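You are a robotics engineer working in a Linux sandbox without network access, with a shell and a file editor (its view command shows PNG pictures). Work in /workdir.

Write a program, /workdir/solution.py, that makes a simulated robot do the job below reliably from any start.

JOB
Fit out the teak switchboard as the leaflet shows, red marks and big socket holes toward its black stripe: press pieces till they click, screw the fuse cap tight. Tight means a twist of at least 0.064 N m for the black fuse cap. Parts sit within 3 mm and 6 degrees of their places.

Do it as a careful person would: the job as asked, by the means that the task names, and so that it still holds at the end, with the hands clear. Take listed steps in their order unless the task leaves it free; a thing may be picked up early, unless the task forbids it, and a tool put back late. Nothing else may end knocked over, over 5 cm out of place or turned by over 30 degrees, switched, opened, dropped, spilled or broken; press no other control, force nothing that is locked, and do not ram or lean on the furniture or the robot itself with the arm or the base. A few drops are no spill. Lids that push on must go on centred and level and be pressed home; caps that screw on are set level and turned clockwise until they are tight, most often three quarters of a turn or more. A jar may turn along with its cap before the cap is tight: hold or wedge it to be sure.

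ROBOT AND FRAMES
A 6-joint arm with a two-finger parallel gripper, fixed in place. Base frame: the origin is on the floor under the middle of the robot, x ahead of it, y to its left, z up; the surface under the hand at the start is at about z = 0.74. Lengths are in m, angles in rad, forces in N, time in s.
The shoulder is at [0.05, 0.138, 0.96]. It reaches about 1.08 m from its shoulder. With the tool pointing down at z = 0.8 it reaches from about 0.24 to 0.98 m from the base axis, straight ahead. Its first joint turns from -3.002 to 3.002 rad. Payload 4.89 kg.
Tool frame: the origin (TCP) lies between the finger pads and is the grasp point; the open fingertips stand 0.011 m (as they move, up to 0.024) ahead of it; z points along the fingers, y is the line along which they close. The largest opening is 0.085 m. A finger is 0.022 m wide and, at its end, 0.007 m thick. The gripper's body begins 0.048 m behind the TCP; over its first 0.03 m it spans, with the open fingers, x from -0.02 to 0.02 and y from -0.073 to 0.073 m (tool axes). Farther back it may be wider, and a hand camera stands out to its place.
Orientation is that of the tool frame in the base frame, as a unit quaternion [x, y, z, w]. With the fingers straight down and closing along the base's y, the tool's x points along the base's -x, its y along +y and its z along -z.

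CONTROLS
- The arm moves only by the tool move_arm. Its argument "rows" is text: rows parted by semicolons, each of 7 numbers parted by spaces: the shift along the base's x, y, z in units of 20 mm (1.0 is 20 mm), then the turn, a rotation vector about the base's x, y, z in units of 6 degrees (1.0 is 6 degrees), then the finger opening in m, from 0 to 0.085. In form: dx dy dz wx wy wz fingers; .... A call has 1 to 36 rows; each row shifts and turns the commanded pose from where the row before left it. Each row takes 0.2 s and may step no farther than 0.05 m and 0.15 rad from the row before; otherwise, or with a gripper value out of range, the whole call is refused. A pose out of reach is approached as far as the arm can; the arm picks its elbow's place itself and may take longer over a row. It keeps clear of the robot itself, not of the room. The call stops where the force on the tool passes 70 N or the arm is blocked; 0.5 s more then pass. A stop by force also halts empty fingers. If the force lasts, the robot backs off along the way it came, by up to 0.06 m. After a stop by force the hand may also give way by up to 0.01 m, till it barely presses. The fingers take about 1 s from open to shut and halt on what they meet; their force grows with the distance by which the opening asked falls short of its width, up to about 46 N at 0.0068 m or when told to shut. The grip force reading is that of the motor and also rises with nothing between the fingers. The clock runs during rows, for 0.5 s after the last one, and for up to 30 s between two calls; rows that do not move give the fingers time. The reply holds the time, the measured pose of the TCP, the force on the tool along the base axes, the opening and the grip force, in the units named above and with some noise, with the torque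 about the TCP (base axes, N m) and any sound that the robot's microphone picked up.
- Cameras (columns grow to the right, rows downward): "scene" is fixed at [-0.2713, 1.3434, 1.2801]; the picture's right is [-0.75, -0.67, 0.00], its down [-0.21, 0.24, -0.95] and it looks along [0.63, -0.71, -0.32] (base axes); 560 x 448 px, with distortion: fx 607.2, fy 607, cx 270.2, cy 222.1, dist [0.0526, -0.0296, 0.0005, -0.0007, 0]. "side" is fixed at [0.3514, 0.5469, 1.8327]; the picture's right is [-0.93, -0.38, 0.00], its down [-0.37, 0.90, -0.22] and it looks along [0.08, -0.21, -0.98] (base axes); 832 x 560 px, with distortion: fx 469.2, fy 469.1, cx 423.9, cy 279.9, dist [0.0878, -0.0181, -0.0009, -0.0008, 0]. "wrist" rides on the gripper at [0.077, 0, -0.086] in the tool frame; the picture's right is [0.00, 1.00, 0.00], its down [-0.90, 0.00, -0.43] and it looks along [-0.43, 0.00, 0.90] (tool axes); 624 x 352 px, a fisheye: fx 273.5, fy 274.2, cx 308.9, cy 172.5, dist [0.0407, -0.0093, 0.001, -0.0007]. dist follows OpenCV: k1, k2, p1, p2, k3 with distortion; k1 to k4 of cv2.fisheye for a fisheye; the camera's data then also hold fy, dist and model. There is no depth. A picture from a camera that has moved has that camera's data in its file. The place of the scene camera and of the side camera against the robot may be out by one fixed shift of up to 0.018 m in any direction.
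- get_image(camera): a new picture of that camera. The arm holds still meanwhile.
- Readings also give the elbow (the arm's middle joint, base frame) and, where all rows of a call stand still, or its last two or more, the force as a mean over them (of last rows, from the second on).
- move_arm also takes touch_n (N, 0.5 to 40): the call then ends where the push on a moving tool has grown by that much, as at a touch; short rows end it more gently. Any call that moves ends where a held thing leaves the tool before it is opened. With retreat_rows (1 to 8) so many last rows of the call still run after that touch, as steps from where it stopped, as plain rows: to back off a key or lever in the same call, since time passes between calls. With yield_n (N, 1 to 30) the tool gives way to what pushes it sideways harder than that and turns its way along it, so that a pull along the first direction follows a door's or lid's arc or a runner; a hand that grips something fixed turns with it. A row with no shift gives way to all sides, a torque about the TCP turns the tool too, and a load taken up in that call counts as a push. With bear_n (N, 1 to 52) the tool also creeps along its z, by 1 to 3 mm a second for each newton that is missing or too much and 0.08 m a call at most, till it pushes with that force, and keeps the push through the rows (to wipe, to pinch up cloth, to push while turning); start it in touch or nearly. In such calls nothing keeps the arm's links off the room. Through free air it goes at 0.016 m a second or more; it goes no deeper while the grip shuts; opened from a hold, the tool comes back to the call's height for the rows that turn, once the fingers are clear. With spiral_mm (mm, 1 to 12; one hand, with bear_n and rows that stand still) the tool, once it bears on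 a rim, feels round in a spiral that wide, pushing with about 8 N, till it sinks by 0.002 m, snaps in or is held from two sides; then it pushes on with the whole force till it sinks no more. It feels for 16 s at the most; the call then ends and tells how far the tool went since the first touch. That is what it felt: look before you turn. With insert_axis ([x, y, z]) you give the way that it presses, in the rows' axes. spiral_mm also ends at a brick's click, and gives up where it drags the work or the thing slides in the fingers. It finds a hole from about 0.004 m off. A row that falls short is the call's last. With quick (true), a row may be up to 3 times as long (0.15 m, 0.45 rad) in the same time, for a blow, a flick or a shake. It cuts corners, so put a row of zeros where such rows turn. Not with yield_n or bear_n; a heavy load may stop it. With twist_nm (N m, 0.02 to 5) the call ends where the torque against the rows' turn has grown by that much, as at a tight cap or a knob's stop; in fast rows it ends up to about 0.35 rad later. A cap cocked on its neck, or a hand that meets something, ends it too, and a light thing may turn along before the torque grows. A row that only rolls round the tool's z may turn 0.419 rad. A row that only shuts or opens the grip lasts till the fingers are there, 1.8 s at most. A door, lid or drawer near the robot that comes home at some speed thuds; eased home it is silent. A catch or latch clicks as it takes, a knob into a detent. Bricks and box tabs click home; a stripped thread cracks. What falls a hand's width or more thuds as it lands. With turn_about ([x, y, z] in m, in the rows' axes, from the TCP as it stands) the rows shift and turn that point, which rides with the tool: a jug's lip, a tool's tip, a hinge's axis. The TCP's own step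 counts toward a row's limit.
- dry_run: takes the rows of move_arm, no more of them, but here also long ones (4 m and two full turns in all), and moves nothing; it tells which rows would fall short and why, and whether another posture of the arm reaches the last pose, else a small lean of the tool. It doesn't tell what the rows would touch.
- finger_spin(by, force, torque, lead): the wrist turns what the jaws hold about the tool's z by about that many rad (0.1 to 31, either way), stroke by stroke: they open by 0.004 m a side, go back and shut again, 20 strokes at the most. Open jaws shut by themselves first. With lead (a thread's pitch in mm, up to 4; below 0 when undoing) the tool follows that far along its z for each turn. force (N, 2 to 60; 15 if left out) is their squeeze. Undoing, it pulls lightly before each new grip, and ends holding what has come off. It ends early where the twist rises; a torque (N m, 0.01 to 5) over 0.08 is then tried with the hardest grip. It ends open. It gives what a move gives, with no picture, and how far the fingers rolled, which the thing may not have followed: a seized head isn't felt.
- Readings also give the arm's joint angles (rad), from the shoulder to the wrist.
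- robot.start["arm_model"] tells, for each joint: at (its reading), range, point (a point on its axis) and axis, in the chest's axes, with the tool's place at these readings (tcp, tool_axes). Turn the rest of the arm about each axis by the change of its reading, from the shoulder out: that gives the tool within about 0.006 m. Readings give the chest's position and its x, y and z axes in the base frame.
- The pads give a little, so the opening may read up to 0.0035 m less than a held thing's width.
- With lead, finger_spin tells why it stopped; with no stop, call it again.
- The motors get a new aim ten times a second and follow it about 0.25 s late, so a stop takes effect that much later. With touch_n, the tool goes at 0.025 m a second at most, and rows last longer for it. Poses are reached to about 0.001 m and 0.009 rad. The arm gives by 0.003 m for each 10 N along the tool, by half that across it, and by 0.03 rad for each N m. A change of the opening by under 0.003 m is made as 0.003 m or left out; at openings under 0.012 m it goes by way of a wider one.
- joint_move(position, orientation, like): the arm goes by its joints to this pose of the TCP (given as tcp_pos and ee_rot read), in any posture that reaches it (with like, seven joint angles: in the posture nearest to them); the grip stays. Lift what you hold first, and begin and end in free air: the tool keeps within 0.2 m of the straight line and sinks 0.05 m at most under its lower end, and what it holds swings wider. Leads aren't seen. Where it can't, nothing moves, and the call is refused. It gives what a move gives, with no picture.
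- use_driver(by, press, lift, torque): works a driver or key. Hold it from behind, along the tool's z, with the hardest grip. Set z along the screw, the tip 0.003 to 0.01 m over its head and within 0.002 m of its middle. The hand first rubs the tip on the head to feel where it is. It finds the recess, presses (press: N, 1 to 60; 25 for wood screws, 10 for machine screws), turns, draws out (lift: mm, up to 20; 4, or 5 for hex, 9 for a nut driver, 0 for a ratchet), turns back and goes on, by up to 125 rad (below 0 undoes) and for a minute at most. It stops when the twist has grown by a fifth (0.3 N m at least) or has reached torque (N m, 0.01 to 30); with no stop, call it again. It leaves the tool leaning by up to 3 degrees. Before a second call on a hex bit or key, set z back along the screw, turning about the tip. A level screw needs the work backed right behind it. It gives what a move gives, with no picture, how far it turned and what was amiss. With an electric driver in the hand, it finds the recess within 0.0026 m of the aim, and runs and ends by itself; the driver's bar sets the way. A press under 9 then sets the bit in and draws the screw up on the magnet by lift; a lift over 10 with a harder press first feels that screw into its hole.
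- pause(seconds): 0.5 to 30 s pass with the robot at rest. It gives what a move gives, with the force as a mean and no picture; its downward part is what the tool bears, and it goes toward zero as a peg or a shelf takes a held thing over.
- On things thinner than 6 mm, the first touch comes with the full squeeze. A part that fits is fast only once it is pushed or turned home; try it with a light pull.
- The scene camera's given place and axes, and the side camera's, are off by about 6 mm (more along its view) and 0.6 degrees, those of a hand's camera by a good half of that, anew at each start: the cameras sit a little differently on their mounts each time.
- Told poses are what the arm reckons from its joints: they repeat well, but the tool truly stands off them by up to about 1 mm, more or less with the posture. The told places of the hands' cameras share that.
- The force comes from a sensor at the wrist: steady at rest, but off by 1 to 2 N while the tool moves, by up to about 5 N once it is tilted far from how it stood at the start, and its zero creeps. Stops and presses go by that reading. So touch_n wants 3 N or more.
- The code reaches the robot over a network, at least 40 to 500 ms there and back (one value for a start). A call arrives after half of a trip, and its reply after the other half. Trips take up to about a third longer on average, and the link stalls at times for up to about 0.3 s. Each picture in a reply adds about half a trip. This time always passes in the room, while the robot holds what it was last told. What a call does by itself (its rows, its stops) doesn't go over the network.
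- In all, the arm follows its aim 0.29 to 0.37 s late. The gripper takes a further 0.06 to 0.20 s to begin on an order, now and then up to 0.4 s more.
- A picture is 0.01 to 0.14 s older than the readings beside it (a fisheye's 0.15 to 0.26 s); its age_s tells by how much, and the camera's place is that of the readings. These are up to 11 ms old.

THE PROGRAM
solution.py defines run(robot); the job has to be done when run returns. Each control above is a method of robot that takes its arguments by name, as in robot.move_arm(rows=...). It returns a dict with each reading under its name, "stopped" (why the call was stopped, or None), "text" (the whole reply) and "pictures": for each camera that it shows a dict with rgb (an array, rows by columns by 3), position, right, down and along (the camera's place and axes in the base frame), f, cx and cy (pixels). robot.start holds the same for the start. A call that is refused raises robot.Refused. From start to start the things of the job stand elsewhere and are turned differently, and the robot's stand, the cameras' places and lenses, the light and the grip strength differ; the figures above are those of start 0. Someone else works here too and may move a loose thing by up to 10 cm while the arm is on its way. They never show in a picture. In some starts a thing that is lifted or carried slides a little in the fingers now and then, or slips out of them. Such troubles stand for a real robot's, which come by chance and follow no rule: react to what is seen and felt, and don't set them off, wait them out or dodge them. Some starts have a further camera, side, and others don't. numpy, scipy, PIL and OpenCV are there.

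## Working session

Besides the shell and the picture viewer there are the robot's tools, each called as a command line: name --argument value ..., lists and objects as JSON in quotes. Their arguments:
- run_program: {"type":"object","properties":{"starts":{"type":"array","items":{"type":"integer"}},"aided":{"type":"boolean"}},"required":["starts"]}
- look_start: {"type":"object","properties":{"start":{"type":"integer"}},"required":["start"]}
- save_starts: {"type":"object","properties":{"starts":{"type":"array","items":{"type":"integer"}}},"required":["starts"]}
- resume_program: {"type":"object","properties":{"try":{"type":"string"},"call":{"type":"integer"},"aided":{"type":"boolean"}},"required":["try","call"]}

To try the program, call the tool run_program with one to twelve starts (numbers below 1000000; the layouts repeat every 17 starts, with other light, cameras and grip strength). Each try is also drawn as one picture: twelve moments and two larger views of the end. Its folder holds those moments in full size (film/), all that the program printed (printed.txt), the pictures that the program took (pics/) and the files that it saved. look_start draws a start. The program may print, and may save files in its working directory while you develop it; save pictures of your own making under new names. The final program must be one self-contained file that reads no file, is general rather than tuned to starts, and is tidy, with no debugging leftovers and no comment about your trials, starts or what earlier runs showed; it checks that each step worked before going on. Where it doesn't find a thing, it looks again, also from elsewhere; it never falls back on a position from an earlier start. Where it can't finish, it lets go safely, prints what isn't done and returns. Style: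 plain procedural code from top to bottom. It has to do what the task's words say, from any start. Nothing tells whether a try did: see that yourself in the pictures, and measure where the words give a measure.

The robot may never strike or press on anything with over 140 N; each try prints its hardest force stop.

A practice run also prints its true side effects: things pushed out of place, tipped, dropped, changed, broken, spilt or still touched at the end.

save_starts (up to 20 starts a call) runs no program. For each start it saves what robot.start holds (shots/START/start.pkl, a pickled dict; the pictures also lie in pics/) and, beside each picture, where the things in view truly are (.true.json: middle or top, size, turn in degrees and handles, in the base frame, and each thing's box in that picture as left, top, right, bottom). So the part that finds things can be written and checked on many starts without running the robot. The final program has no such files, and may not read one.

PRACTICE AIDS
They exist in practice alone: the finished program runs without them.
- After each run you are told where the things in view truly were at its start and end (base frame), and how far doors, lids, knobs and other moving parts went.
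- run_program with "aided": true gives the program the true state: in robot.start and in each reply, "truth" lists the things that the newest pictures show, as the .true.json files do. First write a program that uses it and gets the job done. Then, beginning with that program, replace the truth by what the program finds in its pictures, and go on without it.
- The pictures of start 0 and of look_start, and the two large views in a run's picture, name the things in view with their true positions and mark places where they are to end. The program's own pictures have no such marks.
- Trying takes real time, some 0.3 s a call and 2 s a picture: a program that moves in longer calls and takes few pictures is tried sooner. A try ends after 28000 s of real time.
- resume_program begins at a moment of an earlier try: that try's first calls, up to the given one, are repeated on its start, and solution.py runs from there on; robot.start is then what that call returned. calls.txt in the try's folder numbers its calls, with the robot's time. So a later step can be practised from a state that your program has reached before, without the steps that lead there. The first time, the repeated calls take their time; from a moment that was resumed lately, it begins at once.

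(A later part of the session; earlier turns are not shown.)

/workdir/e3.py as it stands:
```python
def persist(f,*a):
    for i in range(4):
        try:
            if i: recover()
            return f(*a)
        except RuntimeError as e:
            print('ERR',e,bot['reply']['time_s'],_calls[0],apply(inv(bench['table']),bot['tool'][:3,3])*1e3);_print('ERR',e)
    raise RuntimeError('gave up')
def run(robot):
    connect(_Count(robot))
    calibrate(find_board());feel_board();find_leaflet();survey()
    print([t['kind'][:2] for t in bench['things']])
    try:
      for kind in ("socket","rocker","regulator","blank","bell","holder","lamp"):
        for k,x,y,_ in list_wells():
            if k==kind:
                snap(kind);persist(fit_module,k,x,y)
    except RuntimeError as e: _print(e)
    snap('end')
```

```bash
cd /workdir; d=$(ls -d runs/* | tail -1); cat $d/log.txt | cut -c1-250
```

```text
   > 803 [-0.4, 0.0, 0.1] stops so far: 1, the hardest at 70 N
   > 804 [-1.0, -1.0, 0.9] stops so far: 1, the hardest at 70 N
   > 805 [-0.6, -1.2, 0.8] stops so far: 1, the hardest at 70 N
   > 807 [-0.7, -1.0, 0.6] stops so far: 1, the hardest at 70 N
   > 808 [-1.0, -0.6, -0.4] stops so far: 1, the hardest at 70 N
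seen ('frame', 0.81)
plan 0 0.0818 0.002
   > 810 [-0.9, 0.0, 1.2] stops so far: 1, the hardest at 70 N
   > 811 [-1.1, -0.2, 0.8] stops so far: 1, the hardest at 70 N
pre 0.77 [ 0.16 -0.42  0.2 ]
   > 813 [-0.4, -0.3, 0.9] stops so far: 1, the hardest at 70 N
   > 814 [-0.8, 0.0, 1.8] stops so far: 1, the hardest at 70 N
shut 0.0821 56.6 [-0.8, 0.0, 1.8] None
   > 815 [-0.7, -0.3, -0.2] stops so far: 1, the hardest at 70 N
[ 0.    0.   13.47] 0.24274258180563663
   > 816 [-0.7, 0.1, -0.1] stops so far: 1, the hardest at 70 N
   > 817 [-0.8, 0.1, 0.1] stops so far: 1, the hardest at 70 N
   > 818 [-0.9, -0.5, 0.9] stops so far: 1, the hardest at 70 N
hand 0.97 [ 0.06  0.04 -0.03]
   > 820 [-0.4, 0.1, 0.7] stops so far: 1, the hardest at 70 N
   > 821 [-0.3, -0.3, 0.5] stops so far: 1, the hardest at 70 N
down [0.49 0.25 2.12] [-0.3, -0.3, 0.5]
push [0.49 0.25 2.12] [-0.3, -0.3, 0.5]
   > 823 [0.0, -0.6, 1.3] stops so far: 1, the hardest at 70 N
   > 824 [-0.6, -0.4, 0.3] stops so far: 1, the hardest at 70 N
   > 825 [-0.7, 0.2, 0.1] stops so far: 1, the hardest at 70 N
touch [-0.01  0.19  0.45] []
   > 827 [-2.2, -0.5, 9.7] stops so far: 1, the hardest at 70 N
   > 828 [-4.3, -1.5, 20.4] stops so far: 1, the hardest at 70 N
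   > 829 [-3.4, -1.1, 27.1] stops so far: 1, the hardest at 70 N
   > 830 [-4.9, -2.2, 34.6] stops so far: 1, the hardest at 70 N
   > 831 [-6.2, -2.3, 40.1] stops so far: 1, the hardest at 70 N
   > 832 [-6.5, -4.2, 45.0] stops so far: 1, the hardest at 70 N
   > 833 [-8.0, -3.0, 49.0] stops so far: 1, the hardest at 70 N
   > 834 [-8.1, -4.8, 53.2] stops so far: 1, the hardest at 70 N
   > 835 [-9.2, -3.5, 55.6] stops so far: 1, the hardest at 70 N
press [ 2.29 -0.01 -1.65] [-9.2, -3.5, 55.6] []
   > 836 [-1.0, 0.0, 0.6] stops so far: 1, the hardest at 70 N / stopped in row 5: the held thing left the tool; the commanded pose is now the measured one
   > 837 [-0.3, -0.6, 1.0] stops so far: 1, the hardest at 70 N
touch [ 0.34 -0.01  0.35] []
   > 839 [-1.9, -1.2, 9.3] stops so far: 1, the hardest at 70 N
   > 840 [-3.7, -1.9, 17.5] stops so far: 1, the hardest at 70 N
   > 841 [-5.6, -2.7, 25.3] stops so far: 1, the hardest at 70 N
   > 842 [-3.8, -2.4, 29.8] stops so far: 1, the hardest at 70 N
   > 843 [-5.3, -3.1, 36.3] stops so far: 1, the hardest at 70 N
   > 844 [-6.4, -3.3, 42.4] stops so far: 1, the hardest at 70 N
   > 845 [-7.3, -3.7, 47.7] stops so far: 1, the hardest at 70 N
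   > 846 [-8.6, -4.7, 53.8] stops so far: 1, the hardest at 70 N
   > 847 [-8.8, -4.6, 55.9] stops so far: 1, the hardest at 70 N
press [ 1.34  0.29 -1.55] [-8.8, -4.6, 55.9] []
   > 848 [-0.5, -0.1, -0.3] stops so far: 1, the hardest at 70 N / stopped in row 5: the held thing left the tool; the commanded pose is now the measured one
   > 849 [-0.9, 0.4, 0.7] stops so far: 1, the hardest at 70 N
touch [ 0.94 -0.21  0.65] []
   > 851 [-3.3, -0.7, 11.5] stops so far: 1, the hardest at 70 N
   > 852 [-5.0, -0.6, 19.8] stops so far: 1, the hardest at 70 N
   > 853 [-4.6, -2.4, 28.8] stops so far: 1, the hardest at 70 N
   > 854 [-5.1, -0.8, 33.4] stops so far: 1, the hardest at 70 N
   > 855 [-5.7, -0.8, 38.7] stops so far: 1, the hardest at 70 N
   > 856 [-6.7, -1.2, 45.2] stops so far: 1, the hardest at 70 N
   > 857 [-7.8, -1.2, 49.5] stops so far: 1, the hardest at 70 N
   > 858 [-8.4, -1.7, 54.1] stops so far: 1, the hardest at 70 N
   > 859 [-8.4, -3.1, 55.9] stops so far: 1, the hardest at 70 N
press [ 2.24  0.09 -1.75] [-8.4, -3.1, 55.9] []
   > 860 [-0.8, -0.1, 0.4] stops so far: 1, the hardest at 70 N / stopped in row 5: the held thing left the tool; the commanded pose is now the measured one
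== frame call 860 t 1463.7
   > 861 [-0.6, -0.5, -0.3] stops so far: 1, the hardest at 70 N
   > 862 [-0.8, -0.5, 1.2] stops so far: 1, the hardest at 70 N
   > 863 [-1.1, -0.7, 1.8] stops so far: 1, the hardest at 70 N
   > 865 [-1.3, -0.5, 0.6] stops so far: 1, the hardest at 70 N
   > 866 [-1.1, -0.2, 0.9] stops so far: 1, the hardest at 70 N
   > 867 [-1.7, -0.3, 1.9] stops so far: 1, the hardest at 70 N
seen ('frame', 0.88)
plan 25 0.017 None
   > 869 [-1.3, 0.1, 1.8] stops so far: 1, the hardest at 70 N
   > 870 [-0.3, -1.0, -0.5] stops so far: 1, the hardest at 70 N
   > 871 [-0.1, -1.4, 0.0] stops so far: 1, the hardest at 70 N
pre 0.87 [-0.56 -0.29  0.12]
   > 873 [-0.3, -2.1, -0.1] stops so far: 1, the hardest at 70 N
   > 874 [-0.1, -1.6, 0.6] stops so far: 1, the hardest at 70 N
shut 0.0176 56.8 [-0.1, -1.6, 0.6] None
   > 875 [-0.2, -1.4, -1.0] stops so far: 1, the hardest at 70 N
   > 876 [-0.4, -1.9, -1.0] stops so far: 1, the hardest at 70 N
   > 877 [0.0, -1.6, 0.1] stops so far: 1, the hardest at 70 N
   > 878 [-0.3, -1.1, 0.2] stops so far: 1, the hardest at 70 N
   > 880 [-1.0, -1.3, 0.5] stops so far: 1, the hardest at 70 N
   > 881 [-0.5, -1.2, -0.5] stops so far: 1, the hardest at 70 N
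   > 882 [-0.6, -1.4, -0.3] stops so far: 1, the hardest at 70 N
   > 883 [-1.2, -0.2, 0.3] stops so far: 1, the hardest at 70 N
   > 884 [-1.1, -0.1, 0.5] stops so far: 1, the hardest at 70 N
   > 886 [-1.6, -0.3, 0.7] stops so far: 1, the hardest at 70 N
   > 887 [-0.3, -0.2, 0.6] stops so far: 1, the hardest at 70 N
seen ('frame', 0.81)
plan 0 0.0818 0.007
   > 889 [-0.8, 0.3, 0.7] stops so far: 1, the hardest at 70 N
   > 890 [-0.5, -0.2, 0.7] stops so far: 1, the hardest at 70 N
pre 0.76 [ 0.01  0.29 -0.13]
   > 892 [-0.9, 0.0, 0.8] stops so far: 1, the hardest at 70 N
   > 893 [-1.2, 0.8, 2.1] stops so far: 1, the hardest at 70 N
shut 0.0821 56.5 [-1.2, 0.8, 2.1] None
   > 894 [-0.5, 0.0, -0.8] stops so far: 1, the hardest at 70 N
[ 0.    0.   13.47] 0.17766846075494033
   > 895 [-0.9, 0.0, -0.4] stops so far: 1, the hardest at 70 N
   > 896 [-1.2, -0.1, 0.2] stops so far: 1, the hardest at 70 N
   > 897 [-1.2, -0.2, 0.2] stops so far: 1, the hardest at 70 N
hand 0.77 [ 0.72 -0.14 -0.34]
   > 899 [-1.4, -0.1, 0.4] stops so far: 1, the hardest at 70 N
   > 900 [-0.9, 0.6, 0.7] stops so far: 1, the hardest at 70 N
down [-0.01  0.44  7.21] [-0.9, 0.6, 0.7]
push [-0.01  0.44  7.21] [-0.9, 0.6, 0.7]
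   > 902 [-1.0, 0.0, 1.0] stops so far: 1, the hardest at 70 N
   > 903 [-1.0, 0.1, -0.2] stops so far: 1, the hardest at 70 N
   > 904 [-0.9, 0.1, -0.3] stops so far: 1, the hardest at 70 N
touch [-0.01  0.23  1.55] []
   > 906 [-2.6, 0.1, 12.1] stops so far: 1, the hardest at 70 N
   > 907 [-3.6, -1.4, 18.7] heard: snap / stops so far: 1, the hardest at 70 N
press [ 0.49  0.63 -0.05] [-3.6, -1.4, 18.7] ['snap']
   > 908 [-0.8, 0.7, 0.0] stops so far: 1, the hardest at 70 N / stopped in row 3: the held thing left the tool; the commanded pose is now the measured one
== frame call 908 t 1545.5
   > 909 [-1.7, -0.1, 0.1] stops so far: 1, the hardest at 70 N
   > 910 [-0.9, -0.5, 0.1] stops so far: 1, the hardest at 70 N
   > 911 [-1.0, -0.4, 1.3] stops so far: 1, the hardest at 70 N
   > 913 [-1.0, -0.5, 0.2] stops so far: 1, the hardest at 70 N
   > 914 [-1.3, -0.2, 0.7] stops so far: 1, the hardest at 70 N
   > 915 [-1.0, 0.0, 1.2] stops so far: 1, the hardest at 70 N
seen ('knob', 0.83)
plan 0 0.0295 0.002
   > 917 [-0.6, -0.2, -0.3] stops so far: 1, the hardest at 70 N
   > 918 [-0.9, -0.1, 0.2] stops so far: 1, the hardest at 70 N
   > 919 [-1.2, 0.0, 1.1] stops so far: 1, the hardest at 70 N
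pre 0.77 [ 0.31 -0.37 -0.18]
   > 921 [-1.1, 0.0, 1.2] stops so far: 1, the hardest at 70 N
   > 922 [-0.6, -0.5, 1.7] stops so far: 1, the hardest at 70 N
shut 0.0301 56.9 [-0.6, -0.5, 1.7] None
   > 923 [-0.9, 0.1, 0.6] stops so far: 1, the hardest at 70 N
   > 924 [-0.8, 0.1, -0.1] stops so far: 1, the hardest at 70 N
   > 925 [-1.3, 0.3, 0.6] stops so far: 1, the hardest at 70 N
   > 926 [-0.7, 0.3, 0.8] stops so far: 1, the hardest at 70 N
hand 0.66 [ 0.75 -0.12 -0.36]
   > 928 [-1.4, 0.4, 0.7] stops so far: 1, the hardest at 70 N
   > 929 [-0.2, 0.3, 1.2] stops so far: 1, the hardest at 70 N
down [-0.07  0.28  4.38] [-0.2, 0.3, 1.2]
push [-0.07  0.28  4.38] [-0.2, 0.3, 1.2]
   > 930 [-0.6, 0.0, 1.2] stops so far: 1, the hardest at 70 N
   > 931 [-1.0, 0.0, 0.6] stops so far: 1, the hardest at 70 N
   > 932 [-0.9, 0.6, 0.4] stops so far: 1, the hardest at 70 N
touch [-0.17 -0.17  2.83] []
   > 934 [-2.6, -0.1, 12.0] stops so far: 1, the hardest at 70 N
   > 935 [-5.8, -1.5, 23.8] stops so far: 1, the hardest at 70 N
   > 936 [-8.7, -1.9, 35.0] stops so far: 1, the hardest at 70 N
   > 937 [-10.9, -2.1, 44.4] heard: snap / stops so far: 1, the hardest at 70 N
press [0.03 0.13 1.23] [-10.9, -2.1, 44.4] ['snap']
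   > 938 [-1.0, -0.3, 0.5] stops so far: 1, the hardest at 70 N
   > 939 [-0.7, 0.1, 0.3] stops so far: 1, the hardest at 70 N
   > 940 [-1.6, -0.1, 0.7] stops so far: 1, the hardest at 70 N
== knob call 941 t 1602.6
   > 942 [-1.3, -1.8, 0.9] stops so far: 1, the hardest at 70 N
   > 943 [-1.0, -0.4, 1.6] stops so far: 1, the hardest at 70 N
   > 945 [-0.6, -0.6, 0.5] stops so far: 1, the hardest at 70 N
   > 946 [-0.6, -0.2, -0.6] stops so far: 1, the hardest at 70 N
   > 947 [-0.3, -0.4, 0.2] stops so far: 1, the hardest at 70 N
fuse 0.8035714285714286 [-0.09 -0.2  -0.01] 2.0840610030432662
   > 949 [-0.4, -0.8, -0.4] stops so far: 1, the hardest at 70 N
   > 950 [-1.1, 0.2, 0.5] stops so far: 1, the hardest at 70 N
   > 951 [-0.9, 0.2, 1.7] stops so far: 1, the hardest at 70 N
pre 0.93 [ 0.68 -0.85 -0.28]
   > 953 [-1.6, 0.2, 0.8] stops so far: 1, the hardest at 70 N
   > 954 [-1.4, 0.3, 1.2] stops so far: 1, the hardest at 70 N
shut 0.0065 55.0 [-1.4, 0.3, 1.2] None
   > 955 [-0.9, -0.5, -0.1] stops so far: 1, the hardest at 70 N
== fuseheld call 955 t 1624.3
   > 956 [-1.2, 0.3, -0.2] stops so far: 1, the hardest at 70 N
   > 957 [-1.5, 0.4, 0.3] stops so far: 1, the hardest at 70 N
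hand 0.7 [-0.27 -0.26  0.13]
   > 959 [-1.4, -0.4, 1.3] stops so far: 1, the hardest at 70 N
   > 960 [-1.2, -0.2, 1.6] stops so far: 1, the hardest at 70 N
down [-0.43 -0.14  2.11] [-1.2, -0.2, 1.6]
push [-0.43 -0.14  2.11] [-1.2, -0.2, 1.6]
bottom 0.0003079568978037184 stopped in row 6: the force on the tool changed by as much as was asked; the commanded pose now lies on the row's line, as far along as the tool got ['snap']
   > 963 [-1.1, -0.2, 1.3] stops so far: 1, the hardest at 70 N
   > 964 [-0.6, 0.0, 0.6] stops so far: 1, the hardest at 70 N
   > 965 [-1.0, -0.2, 0.0] stops so far: 1, the hardest at 70 N
   > 966 [-2.4, -0.3, 2.4] stops so far: 1, the hardest at 70 N
   > 967 [-2.5, -0.5, 2.0] stops so far: 1, the hardest at 70 N
== fuse call 968 t 1644.5
```

```bash
cd /workdir && wc -l src/*.py dbg.py e3.py e4.py && cat build.sh resume.sh
```

```text
  187 src/1_models.py
  185 src/2_arm.py
  206 src/3_vision.py
  123 src/4_paths.py
   65 src/5_find.py
  228 src/6_survey.py
  216 src/7_handle.py
   71 src/8_job.py
   36 dbg.py
   19 e3.py
   28 e4.py
 1364 total
cd /workdir; cat src/[0-9]*.py "$@" > solution.py; python3 lint.py
# usage: sh resume.sh TRYDIR CALL script
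cd /workdir; python3 - "$1" "$2" > tmp/state.py <<'P'
import sys,base64
print("_STATE=%r\n_calls[0]=%s"%(base64.b64encode(open(f"runs/{sys.argv[1]}/state_{sys.argv[2]}.pkl","rb").read()),sys.argv[2]))
print('''def restore(robot):
    st,b=_pk.loads(__import__("base64").b64decode(_STATE));bot.update(st);bench.update(b);bot["robot"]=_Count(robot)
''')
P
sh build.sh dbg.py tmp/state.py $3
```

```bash
cd /workdir && cat src/1_models.py src/2_arm.py
```

```text
"""Fit out the teak switchboard in the order of its leaflet.

Everything is found with the wrist camera, by fitting simple solid models to its
pictures. Poses are 4 x 4 matrices in the base frame; lengths are in metres and
angles in degrees unless a name or comment says otherwise.
"""
import functools
import itertools

import cv2
import numpy as np
from numpy.linalg import inv, norm
from scipy.optimize import least_squares
from scipy.spatial import ConvexHull
from scipy.spatial.transform import Rotation

MM = 0.001


# ---------------------------------------------------------------- geometry

def pose(at=(0, 0, 0), axes="Z", angles=0.0):
    matrix = np.eye(4)
    matrix[:3, 3] = at
    if np.any(angles):
        matrix[:3, :3] = Rotation.from_euler(axes, angles, degrees=True).as_matrix()
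    return matrix


def shift(x=0.0, y=0.0, z=0.0):
    return pose((x, y, z))


def turn(axes, angles):
    return pose(axes=axes, angles=angles)


def raised(place, height):
    return shift(z=height) @ place


def twist(vector):
    """The pose for a shift followed by a rotation vector in radians."""
    matrix = pose(vector[:3])
    matrix[:3, :3] = Rotation.from_rotvec(vector[3:]).as_matrix()
    return matrix


def apply(place, points):
    return np.asarray(points) @ place[:3, :3].T + place[:3, 3]


def rotation_between(start, end):
    return Rotation.from_matrix(end[:3, :3] @ start[:3, :3].T).as_rotvec(degrees=True)


def apart(first, second):
    return norm(first[:3, 3] - second[:3, 3])


def heading(vector):
    return np.degrees(np.arctan2(vector[1], vector[0]))


def tilt(place):
    return np.degrees(np.arccos(np.clip(place[2, 2], -1, 1)))


def box(colour, centre, size):
    """A solid, from measures in millimetres."""
    return {"colour": colour, "round": False,
            "centre": np.array(centre) * MM, "half": np.array(size) * MM / 2}


def cylinder(colour, centre, diameter, height):
    return {**box(colour, centre, (diameter, diameter, height)), "round": True}


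def bounds(shape):
    """Centre and half size of the box round a list of solids."""
    low = np.min([solid["centre"] - solid["half"] for solid in shape], axis=0)
    high = np.max([solid["centre"] + solid["half"] for solid in shape], axis=0)
    return (low + high) / 2, (high - low) / 2


def cast(shape, place, eye, points):
    """For each solid, the share of the way from the eye to each point at which it is hit."""
    rays = np.float32(np.tensordot(place[:3, :3], points - eye, (0, -1))) + np.float32(1e-9)
    eye = apply(inv(place), eye)
    hits = []
    for solid in shape:
        start, half = np.float32(eye - solid["centre"]), np.float32(solid["half"])
        near, far = np.float32(0), np.float32(np.inf)
        for axis in range(3):
            middle, extent = -start[axis] / rays[axis], np.abs(half[axis] / rays[axis])
            near, far = np.maximum(near, middle - extent), np.minimum(far, middle + extent)
        if solid["round"]:
            a, b = rays[0] ** 2 + rays[1] ** 2, rays[0] * start[0] + rays[1] * start[1]
            root = np.sqrt(np.maximum(b * b - a * (start[:2] @ start[:2] - half[0] ** 2), 0))
            near, far = np.maximum(near, (-b - root) / a), np.minimum(far, (root - b) / a)
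        hits.append(np.where((far > near) & (near > 0), near, np.inf))
    return np.array(hits)


def distance_to(shape, place, points):
    """Signed distance from each point to the nearest solid of a shape."""
    local = apply(inv(place), points)
    nearest = np.full(local.shape[:-1], np.inf)
    for solid in shape:
        offset = np.abs(local - solid["centre"])
        if solid["round"]:
            offset[..., 0], offset[..., 1] = np.hypot(offset[..., 0], offset[..., 1]), 0
        over = offset - solid["half"]
        outside = norm(np.maximum(over, 0), axis=-1)
        nearest = np.minimum(nearest, outside + np.minimum(over.max(-1), 0))
    return nearest


# ---------------------------------------------------------------- the kit

# The rows of the leaflet from left to right, with their distance from the board's middle.
# The board's x runs along the rows and its y points to the black stripe.
ROWS = {43: ("lamp", "holder", "rocker", "socket", "rocker", "socket"),
        -43: ("rocker", "rocker", "rocker", "rocker", "regulator", "bell", "blank")}
WIDE = ("socket", "regulator")
NARROW = ("rocker", "blank", "bell", "holder", "lamp")
LOOSE = WIDE + NARROW + ("wide", "narrow", "frame", "knob", "cap")
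BOARD_HEIGHT = 0.045
ROUGH_TABLE_HEIGHT = 0.74


def list_wells():
    """Kind of module, x, y and pitch in millimetres for each well of the board."""
    wells = []
    for y, kinds in ROWS.items():
        x = -100
        for kind in kinds:
            pitch = 50 if kind in WIDE else 25
            wells.append((kind, x + pitch / 2, y, pitch))
            x += pitch
    return wells


# A module's origin lies under its head; its y points to its red mark or its big hole.
NARROW_BODY = [box("light", (0, 0, 6), (24.2, 45, 12)), box("dark", (0, 0, -10), (19.8, 38, 20))]
WIDE_BODY = [box("pale", (0, 0, 6), (49.2, 45, 12)), box("dark", (0, 0, -10), (44.8, 38, 20))]
PLATE = [box("plate", (0, 0, -0.1), (237, 171, 0.1))] + [
    box("shade", (x, y, 0), (pitch - 3.8, 39.2, 0.1)) for _, x, y, pitch in list_wells()]
SHAPES = {
    "narrow": NARROW_BODY,
    "wide": WIDE_BODY,
    "blank": NARROW_BODY,
    "rocker": NARROW_BODY + [box("red", (0, 12, 15.2), (14, 6, 0.1))],
    "bell": NARROW_BODY + [box("blue", (0, 0, 13.7), (18.6, 33.6, 3.4))],
    "lamp": NARROW_BODY + [box("red", (0, 0, 13.5), (17.2, 31.2, 3))],
    "holder": NARROW_BODY + [cylinder("brass", (0, 0, 15.4), 12, 6.8)],
    "socket": WIDE_BODY,
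    "regulator": WIDE_BODY + [cylinder("plate", (0, 0, 17.2), 6, 10.4)],
    "knob": [cylinder("light", (0, 0, 8.35), 29.5, 16.7)],
    "cap": [cylinder("dark", (0, 0, 11.5), 19.7, 23)],
    "fuse": [cylinder("pale", (0, 0, 16), 6, 32)],
    "frame": [box("beige", (0, side * 32.15, 3.4), (233.8, 17.3, 6.8)) for side in (-1, 1)]
    + [box("beige", (side * 108.85, 0, 3.4), (16.1, 47, 6.8)) for side in (-1, 1)],
    "block": [box("beige", (0, 0, 6), (44, 44, 12))],
    "board": [box("wood", (0, 7, -22.7), (254, 212, 45)), box("shade", (0, 100, 0), (200, 12, 0.1)),
              box("plate", (0, 0, -43), (300, 22, 4))] + PLATE,
    "leaflet": [box("paper", (0, 152, -54), (436, 316, 120))],
}

# How each family of parts can rest on the table, with the turns about the upright to try.
FULL_TURN, HALF_TURN = range(0, 360, 15), range(0, 180, 15)
MODULE_RESTS = [(shift(z=0.02), HALF_TURN), (pose((0, 0, 0.012), "Y", 180), HALF_TURN),
                (pose((0, 0, 0.0221), "X", 79.5), FULL_TURN)]
RESTS = {
    "narrow": [(pose((0, 0, 0.012), "Y", -83), FULL_TURN)] + MODULE_RESTS,
    "wide": MODULE_RESTS + [(pose((0, 0, 0.0244), "Y", -83), FULL_TURN)],
    "knob": [(pose(), [0]), (pose((0, 0, 0.0147), "Y", -90), HALF_TURN)],
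    "cap": [(pose(), [0]), (pose((0, 0, 0.0099), "Y", -90), HALF_TURN)],
    "fuse": [(pose((0, 0, 0.003), "Y", -90), HALF_TURN)],
    "block": [(pose(), range(0, 90, 15))],
    "frame": [(shift(z=0.014), range(0, 180, 4)), (pose((0, 0, 0.0085), "X", 12), range(0, 360, 4)),
              (pose(), range(0, 180, 4))],
}
CELL = 3 * MM
APPROACH = 0.045
HOUSING_RADIUS = 0.065
ARM_STIFFNESS = 2400  # N/m, upright


# ---------------------------------------------------------------- the arm

# The robot, its last reply, the measured and the commanded tool pose, the commanded
# opening, the arm's measures and the camera's mount.
bot = {}


def connect(robot):
    start = robot.start
    model = start["arm_model"]
    points = np.array(model["point"]) + start["chest position"]
    across = np.array(model["axis"][1])
    picture = start["pictures"]["wrist"]
    bot.clear()
    bot.update(robot=robot, grip=0.085, heard="", held=None, lost=None, base=points[0],
               side=(points[6] - points[0]) @ across,
               span=sum(norm(np.cross(points[b] - points[a], across)) for a, b in ((1, 3), (3, 4))),
               wrist=abs((points[6] - points[5]) @ model["axis"][5]),
               hand=(np.array(model["tcp"]) - model["point"][5]) @ model["axis"][6])
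    take_reply(start)
    bot["aim"] = bot["tool"].copy()
    bot["told mount"] = bot["mount"] = inv(bot["tool"]) @ told_camera(picture)


def take_reply(reply):
    tool = pose(reply["tcp_pos"])
    tool[:3, :3] = Rotation.from_quat(reply["ee_rot"]).as_matrix()
    bot.update(reply=reply, tool=tool, heard=bot["heard"] + " " + str(reply.get("heard", "")))
    return reply


def fingertip(opening):
    """How far the fingertips stand ahead of the TCP."""
    return np.sqrt(0.0575 ** 2 - (opening / 2 - 0.0057) ** 2) - 0.0334


def hand_shape(opening):
    """The fingers, the gripper's body and the camera as solids in the tool frame."""
    tip, half = fingertip(opening) / MM, opening / 2 / MM
    solids = []
    for side in (-1, 1):
        solids += [box("dark", (0, side * (half + 3.5), tip - 19), (22, 7, 38)),
                   box("dark", (0, side * (half + 10), tip - 24), (16, 6, 36)),
                   box("dark", (0, side * (half + 14), tip - 52), (30, 32, 22)),
                   box("dark", (0, side * (half * 0.2 + 38), -75), (39, half * 0.4 + 38, 44))]
    return solids + [box("dark", (0, 0, -74), (30, 60, 52)),
                     cylinder("dark", (0, 0, -170), 78, 140),
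                     box("dark", (-42, 0, -100), (22, 34, 36)),
                     box("dark", (64, 0, -101), (54, 28, 30))]


def posture(tool):
    """For a tool pose: the arm's stretch (1 is straight), the sine of the wrist's bend,
    the last joint's angle, and points along the wrist's housings."""
    along = tool[:3, 2]
    wrist = tool[:3, 3] - bot["hand"] * along - bot["base"]
    swing = np.arctan2(wrist[1], wrist[0]) - np.arcsin(min(1, bot["side"] / norm(wrist[:2])))
    across = np.array([-np.sin(swing), np.cos(swing), 0])
    axis = np.cross(across, along)
    bend = norm(axis)
    axis /= bend
    knuckle = wrist + bot["wrist"] * axis
    forearm = knuckle - bot["side"] * across
    roll = np.degrees(np.arctan2(-axis @ tool[:3, 1], axis @ tool[:3, 0]))
    housings = np.array([wrist, knuckle, (knuckle + forearm) / 2, forearm]) + bot["base"]
    return norm(forearm) / bot["span"], bend, roll, housings


def reachable(tool):
    stretch, bend, roll, _ = posture(tool)
    return 0.27 < stretch < 0.99 and bend > 0.4 and abs(roll) < 166


def way_between(start, end, count):
    """Poses along a straight line that keep the last joint between its two end angles."""
    normal = np.cross(start[:3, 2], end[:3, 2])
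    lean = normal / (norm(normal) + 1e-12) * np.arctan2(norm(normal), start[:3, 2] @ end[:3, 2])
    rolls = posture(start)[2], posture(end)[2]
    way = []
    for share in np.linspace(0, 1, count + 1)[1:]:
        tool = twist([0, 0, 0, *(share * lean)]) @ start
        tool[:3, 3] = start[:3, 3] + share * (end[:3, 3] - start[:3, 3])
        way.append(tool @ turn("Z", np.interp(share, (0, 1), rolls) - posture(tool)[2]))
    return way


def send(way, rest=1, **options):
    """Command a list of poses and some rows at rest; keep track of the commanded pose."""
    start, rows = bot["aim"].copy(), []
    for tool in way:
        step = np.round((tool[:3, 3] - bot["aim"][:3, 3]) / 0.02, 2)
        spin = np.round(rotation_between(bot["aim"], tool) / 6, 2)
        bot["aim"][:3, 3] += step * 0.02
        bot["aim"][:3, :3] = (twist([0, 0, 0, *np.radians(spin * 6)]) @ bot["aim"])[:3, :3]
        rows.append([*step, *spin, bot["grip"]])
    rows += [[0] * 6 + [bot["grip"]]] * rest
    for first in range(0, len(rows), 36):
        text = ";".join(" ".join(f"{value:.4f}" for value in row) for row in rows[first:first + 36])
        stopped = take_reply(bot["robot"].move_arm(rows=text, **options))["stopped"]
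        if stopped and "touch_n" in options:
            line = bot["aim"][:3, 3] - start[:3, 3]
            share = (bot["tool"][:3, 3] - start[:3, 3]) @ line / (line @ line + 1e-12)
            bot["aim"][:3, 3] = start[:3, 3] + share * line
        elif stopped:
            bot["aim"] = bot["tool"].copy()
        check_hold()
        if stopped:
            return stopped
    return None


def check_hold():
    """Notice if the held part has slipped out, and note where that happened."""
    held, reply = bot["held"], bot["reply"]
    if held and ("left the tool" in str(reply["stopped"]) or reply["width"] < held["width"] - 4.5 * MM):
        bot.update(held=None, lost={"kind": held["kind"], "pose": bot["tool"] @ inv(held["grasp"])})
        raise RuntimeError(f"the {held['kind']} slipped out of the fingers")


def slide(goal, step=0.035, rest=1, **options):
    """Go straight toward a pose; returns why the move was stopped, or None."""
    coarse = [bot["aim"]] + way_between(bot["aim"], goal, 6)
    swing = 6 * max(norm(rotation_between(a, b)) for a, b in zip(coarse, coarse[1:]))
    count = int(max(apart(bot["aim"], goal) / step, swing / 7.2)) + 1
    return send(way_between(bot["aim"], goal, count), rest, **options)


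def trim_aim():
    """With the hand in free air, bring the tracked command in line with the measured pose."""
    offset = bot["tool"][:3, 3] - bot["aim"][:3, 3]
    spin = rotation_between(bot["aim"], bot["tool"])
    astray = norm(offset) > 1.6 * MM or norm(spin) > 0.8
    gain = 1.0 if astray else 0.2
    position = bot["aim"][:3, 3] + gain * offset
    bot["aim"] = twist([0, 0, 0, *np.radians(gain * spin)]) @ bot["aim"]
    bot["aim"][:3, 3] = position
    return astray


def move(goal, step=0.035):
    """Go straight to a pose through free air."""
    for _ in range(3):
        stopped = slide(goal, step)
        astray = trim_aim()
        if stopped:
            raise RuntimeError(stopped)
        if not astray:
            return
    raise RuntimeError("the arm does not reach its aim")


def set_grip(opening):
    bot["grip"] = float(np.clip(opening, 0, 0.085))
    send([], rest=4)


def bear_down(force, rows=8, **options):
    """Push straight down with a force."""
    send([], rest=rows, bear_n=force, insert_axis=[0, 0, -1], **options)
    bot["aim"][2, 3] = bot["tool"][2, 3] - bot["reply"]["ft_force"][2] / ARM_STIFFNESS


def height_over(tool):
    return bot["tool"][2, 3] - tool[2, 3]


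def push_down(goal, force):
    """Push down step by step until a pose's height or a force is reached, or something clicks."""
    clicks = bot["heard"].count("snap")
    for _ in range(10):
        step = min(height_over(goal), 0.7 * (force - norm(bot["reply"]["ft_force"])) / ARM_STIFFNESS, 5 * MM)
        if step < 0.8 * MM or bot["heard"].count("snap") > clicks:
            return
        if slide(raised(bot["aim"], -step), step=2 * MM, rest=2):
            return


def back_off(way):
    """Leave a contact along a straight way, and take up the commanded pose afresh."""
    goal = shift(*way) @ bot["aim"]
    slide(goal, step=0.015, rest=2)
    if trim_aim():
        move(goal)
```

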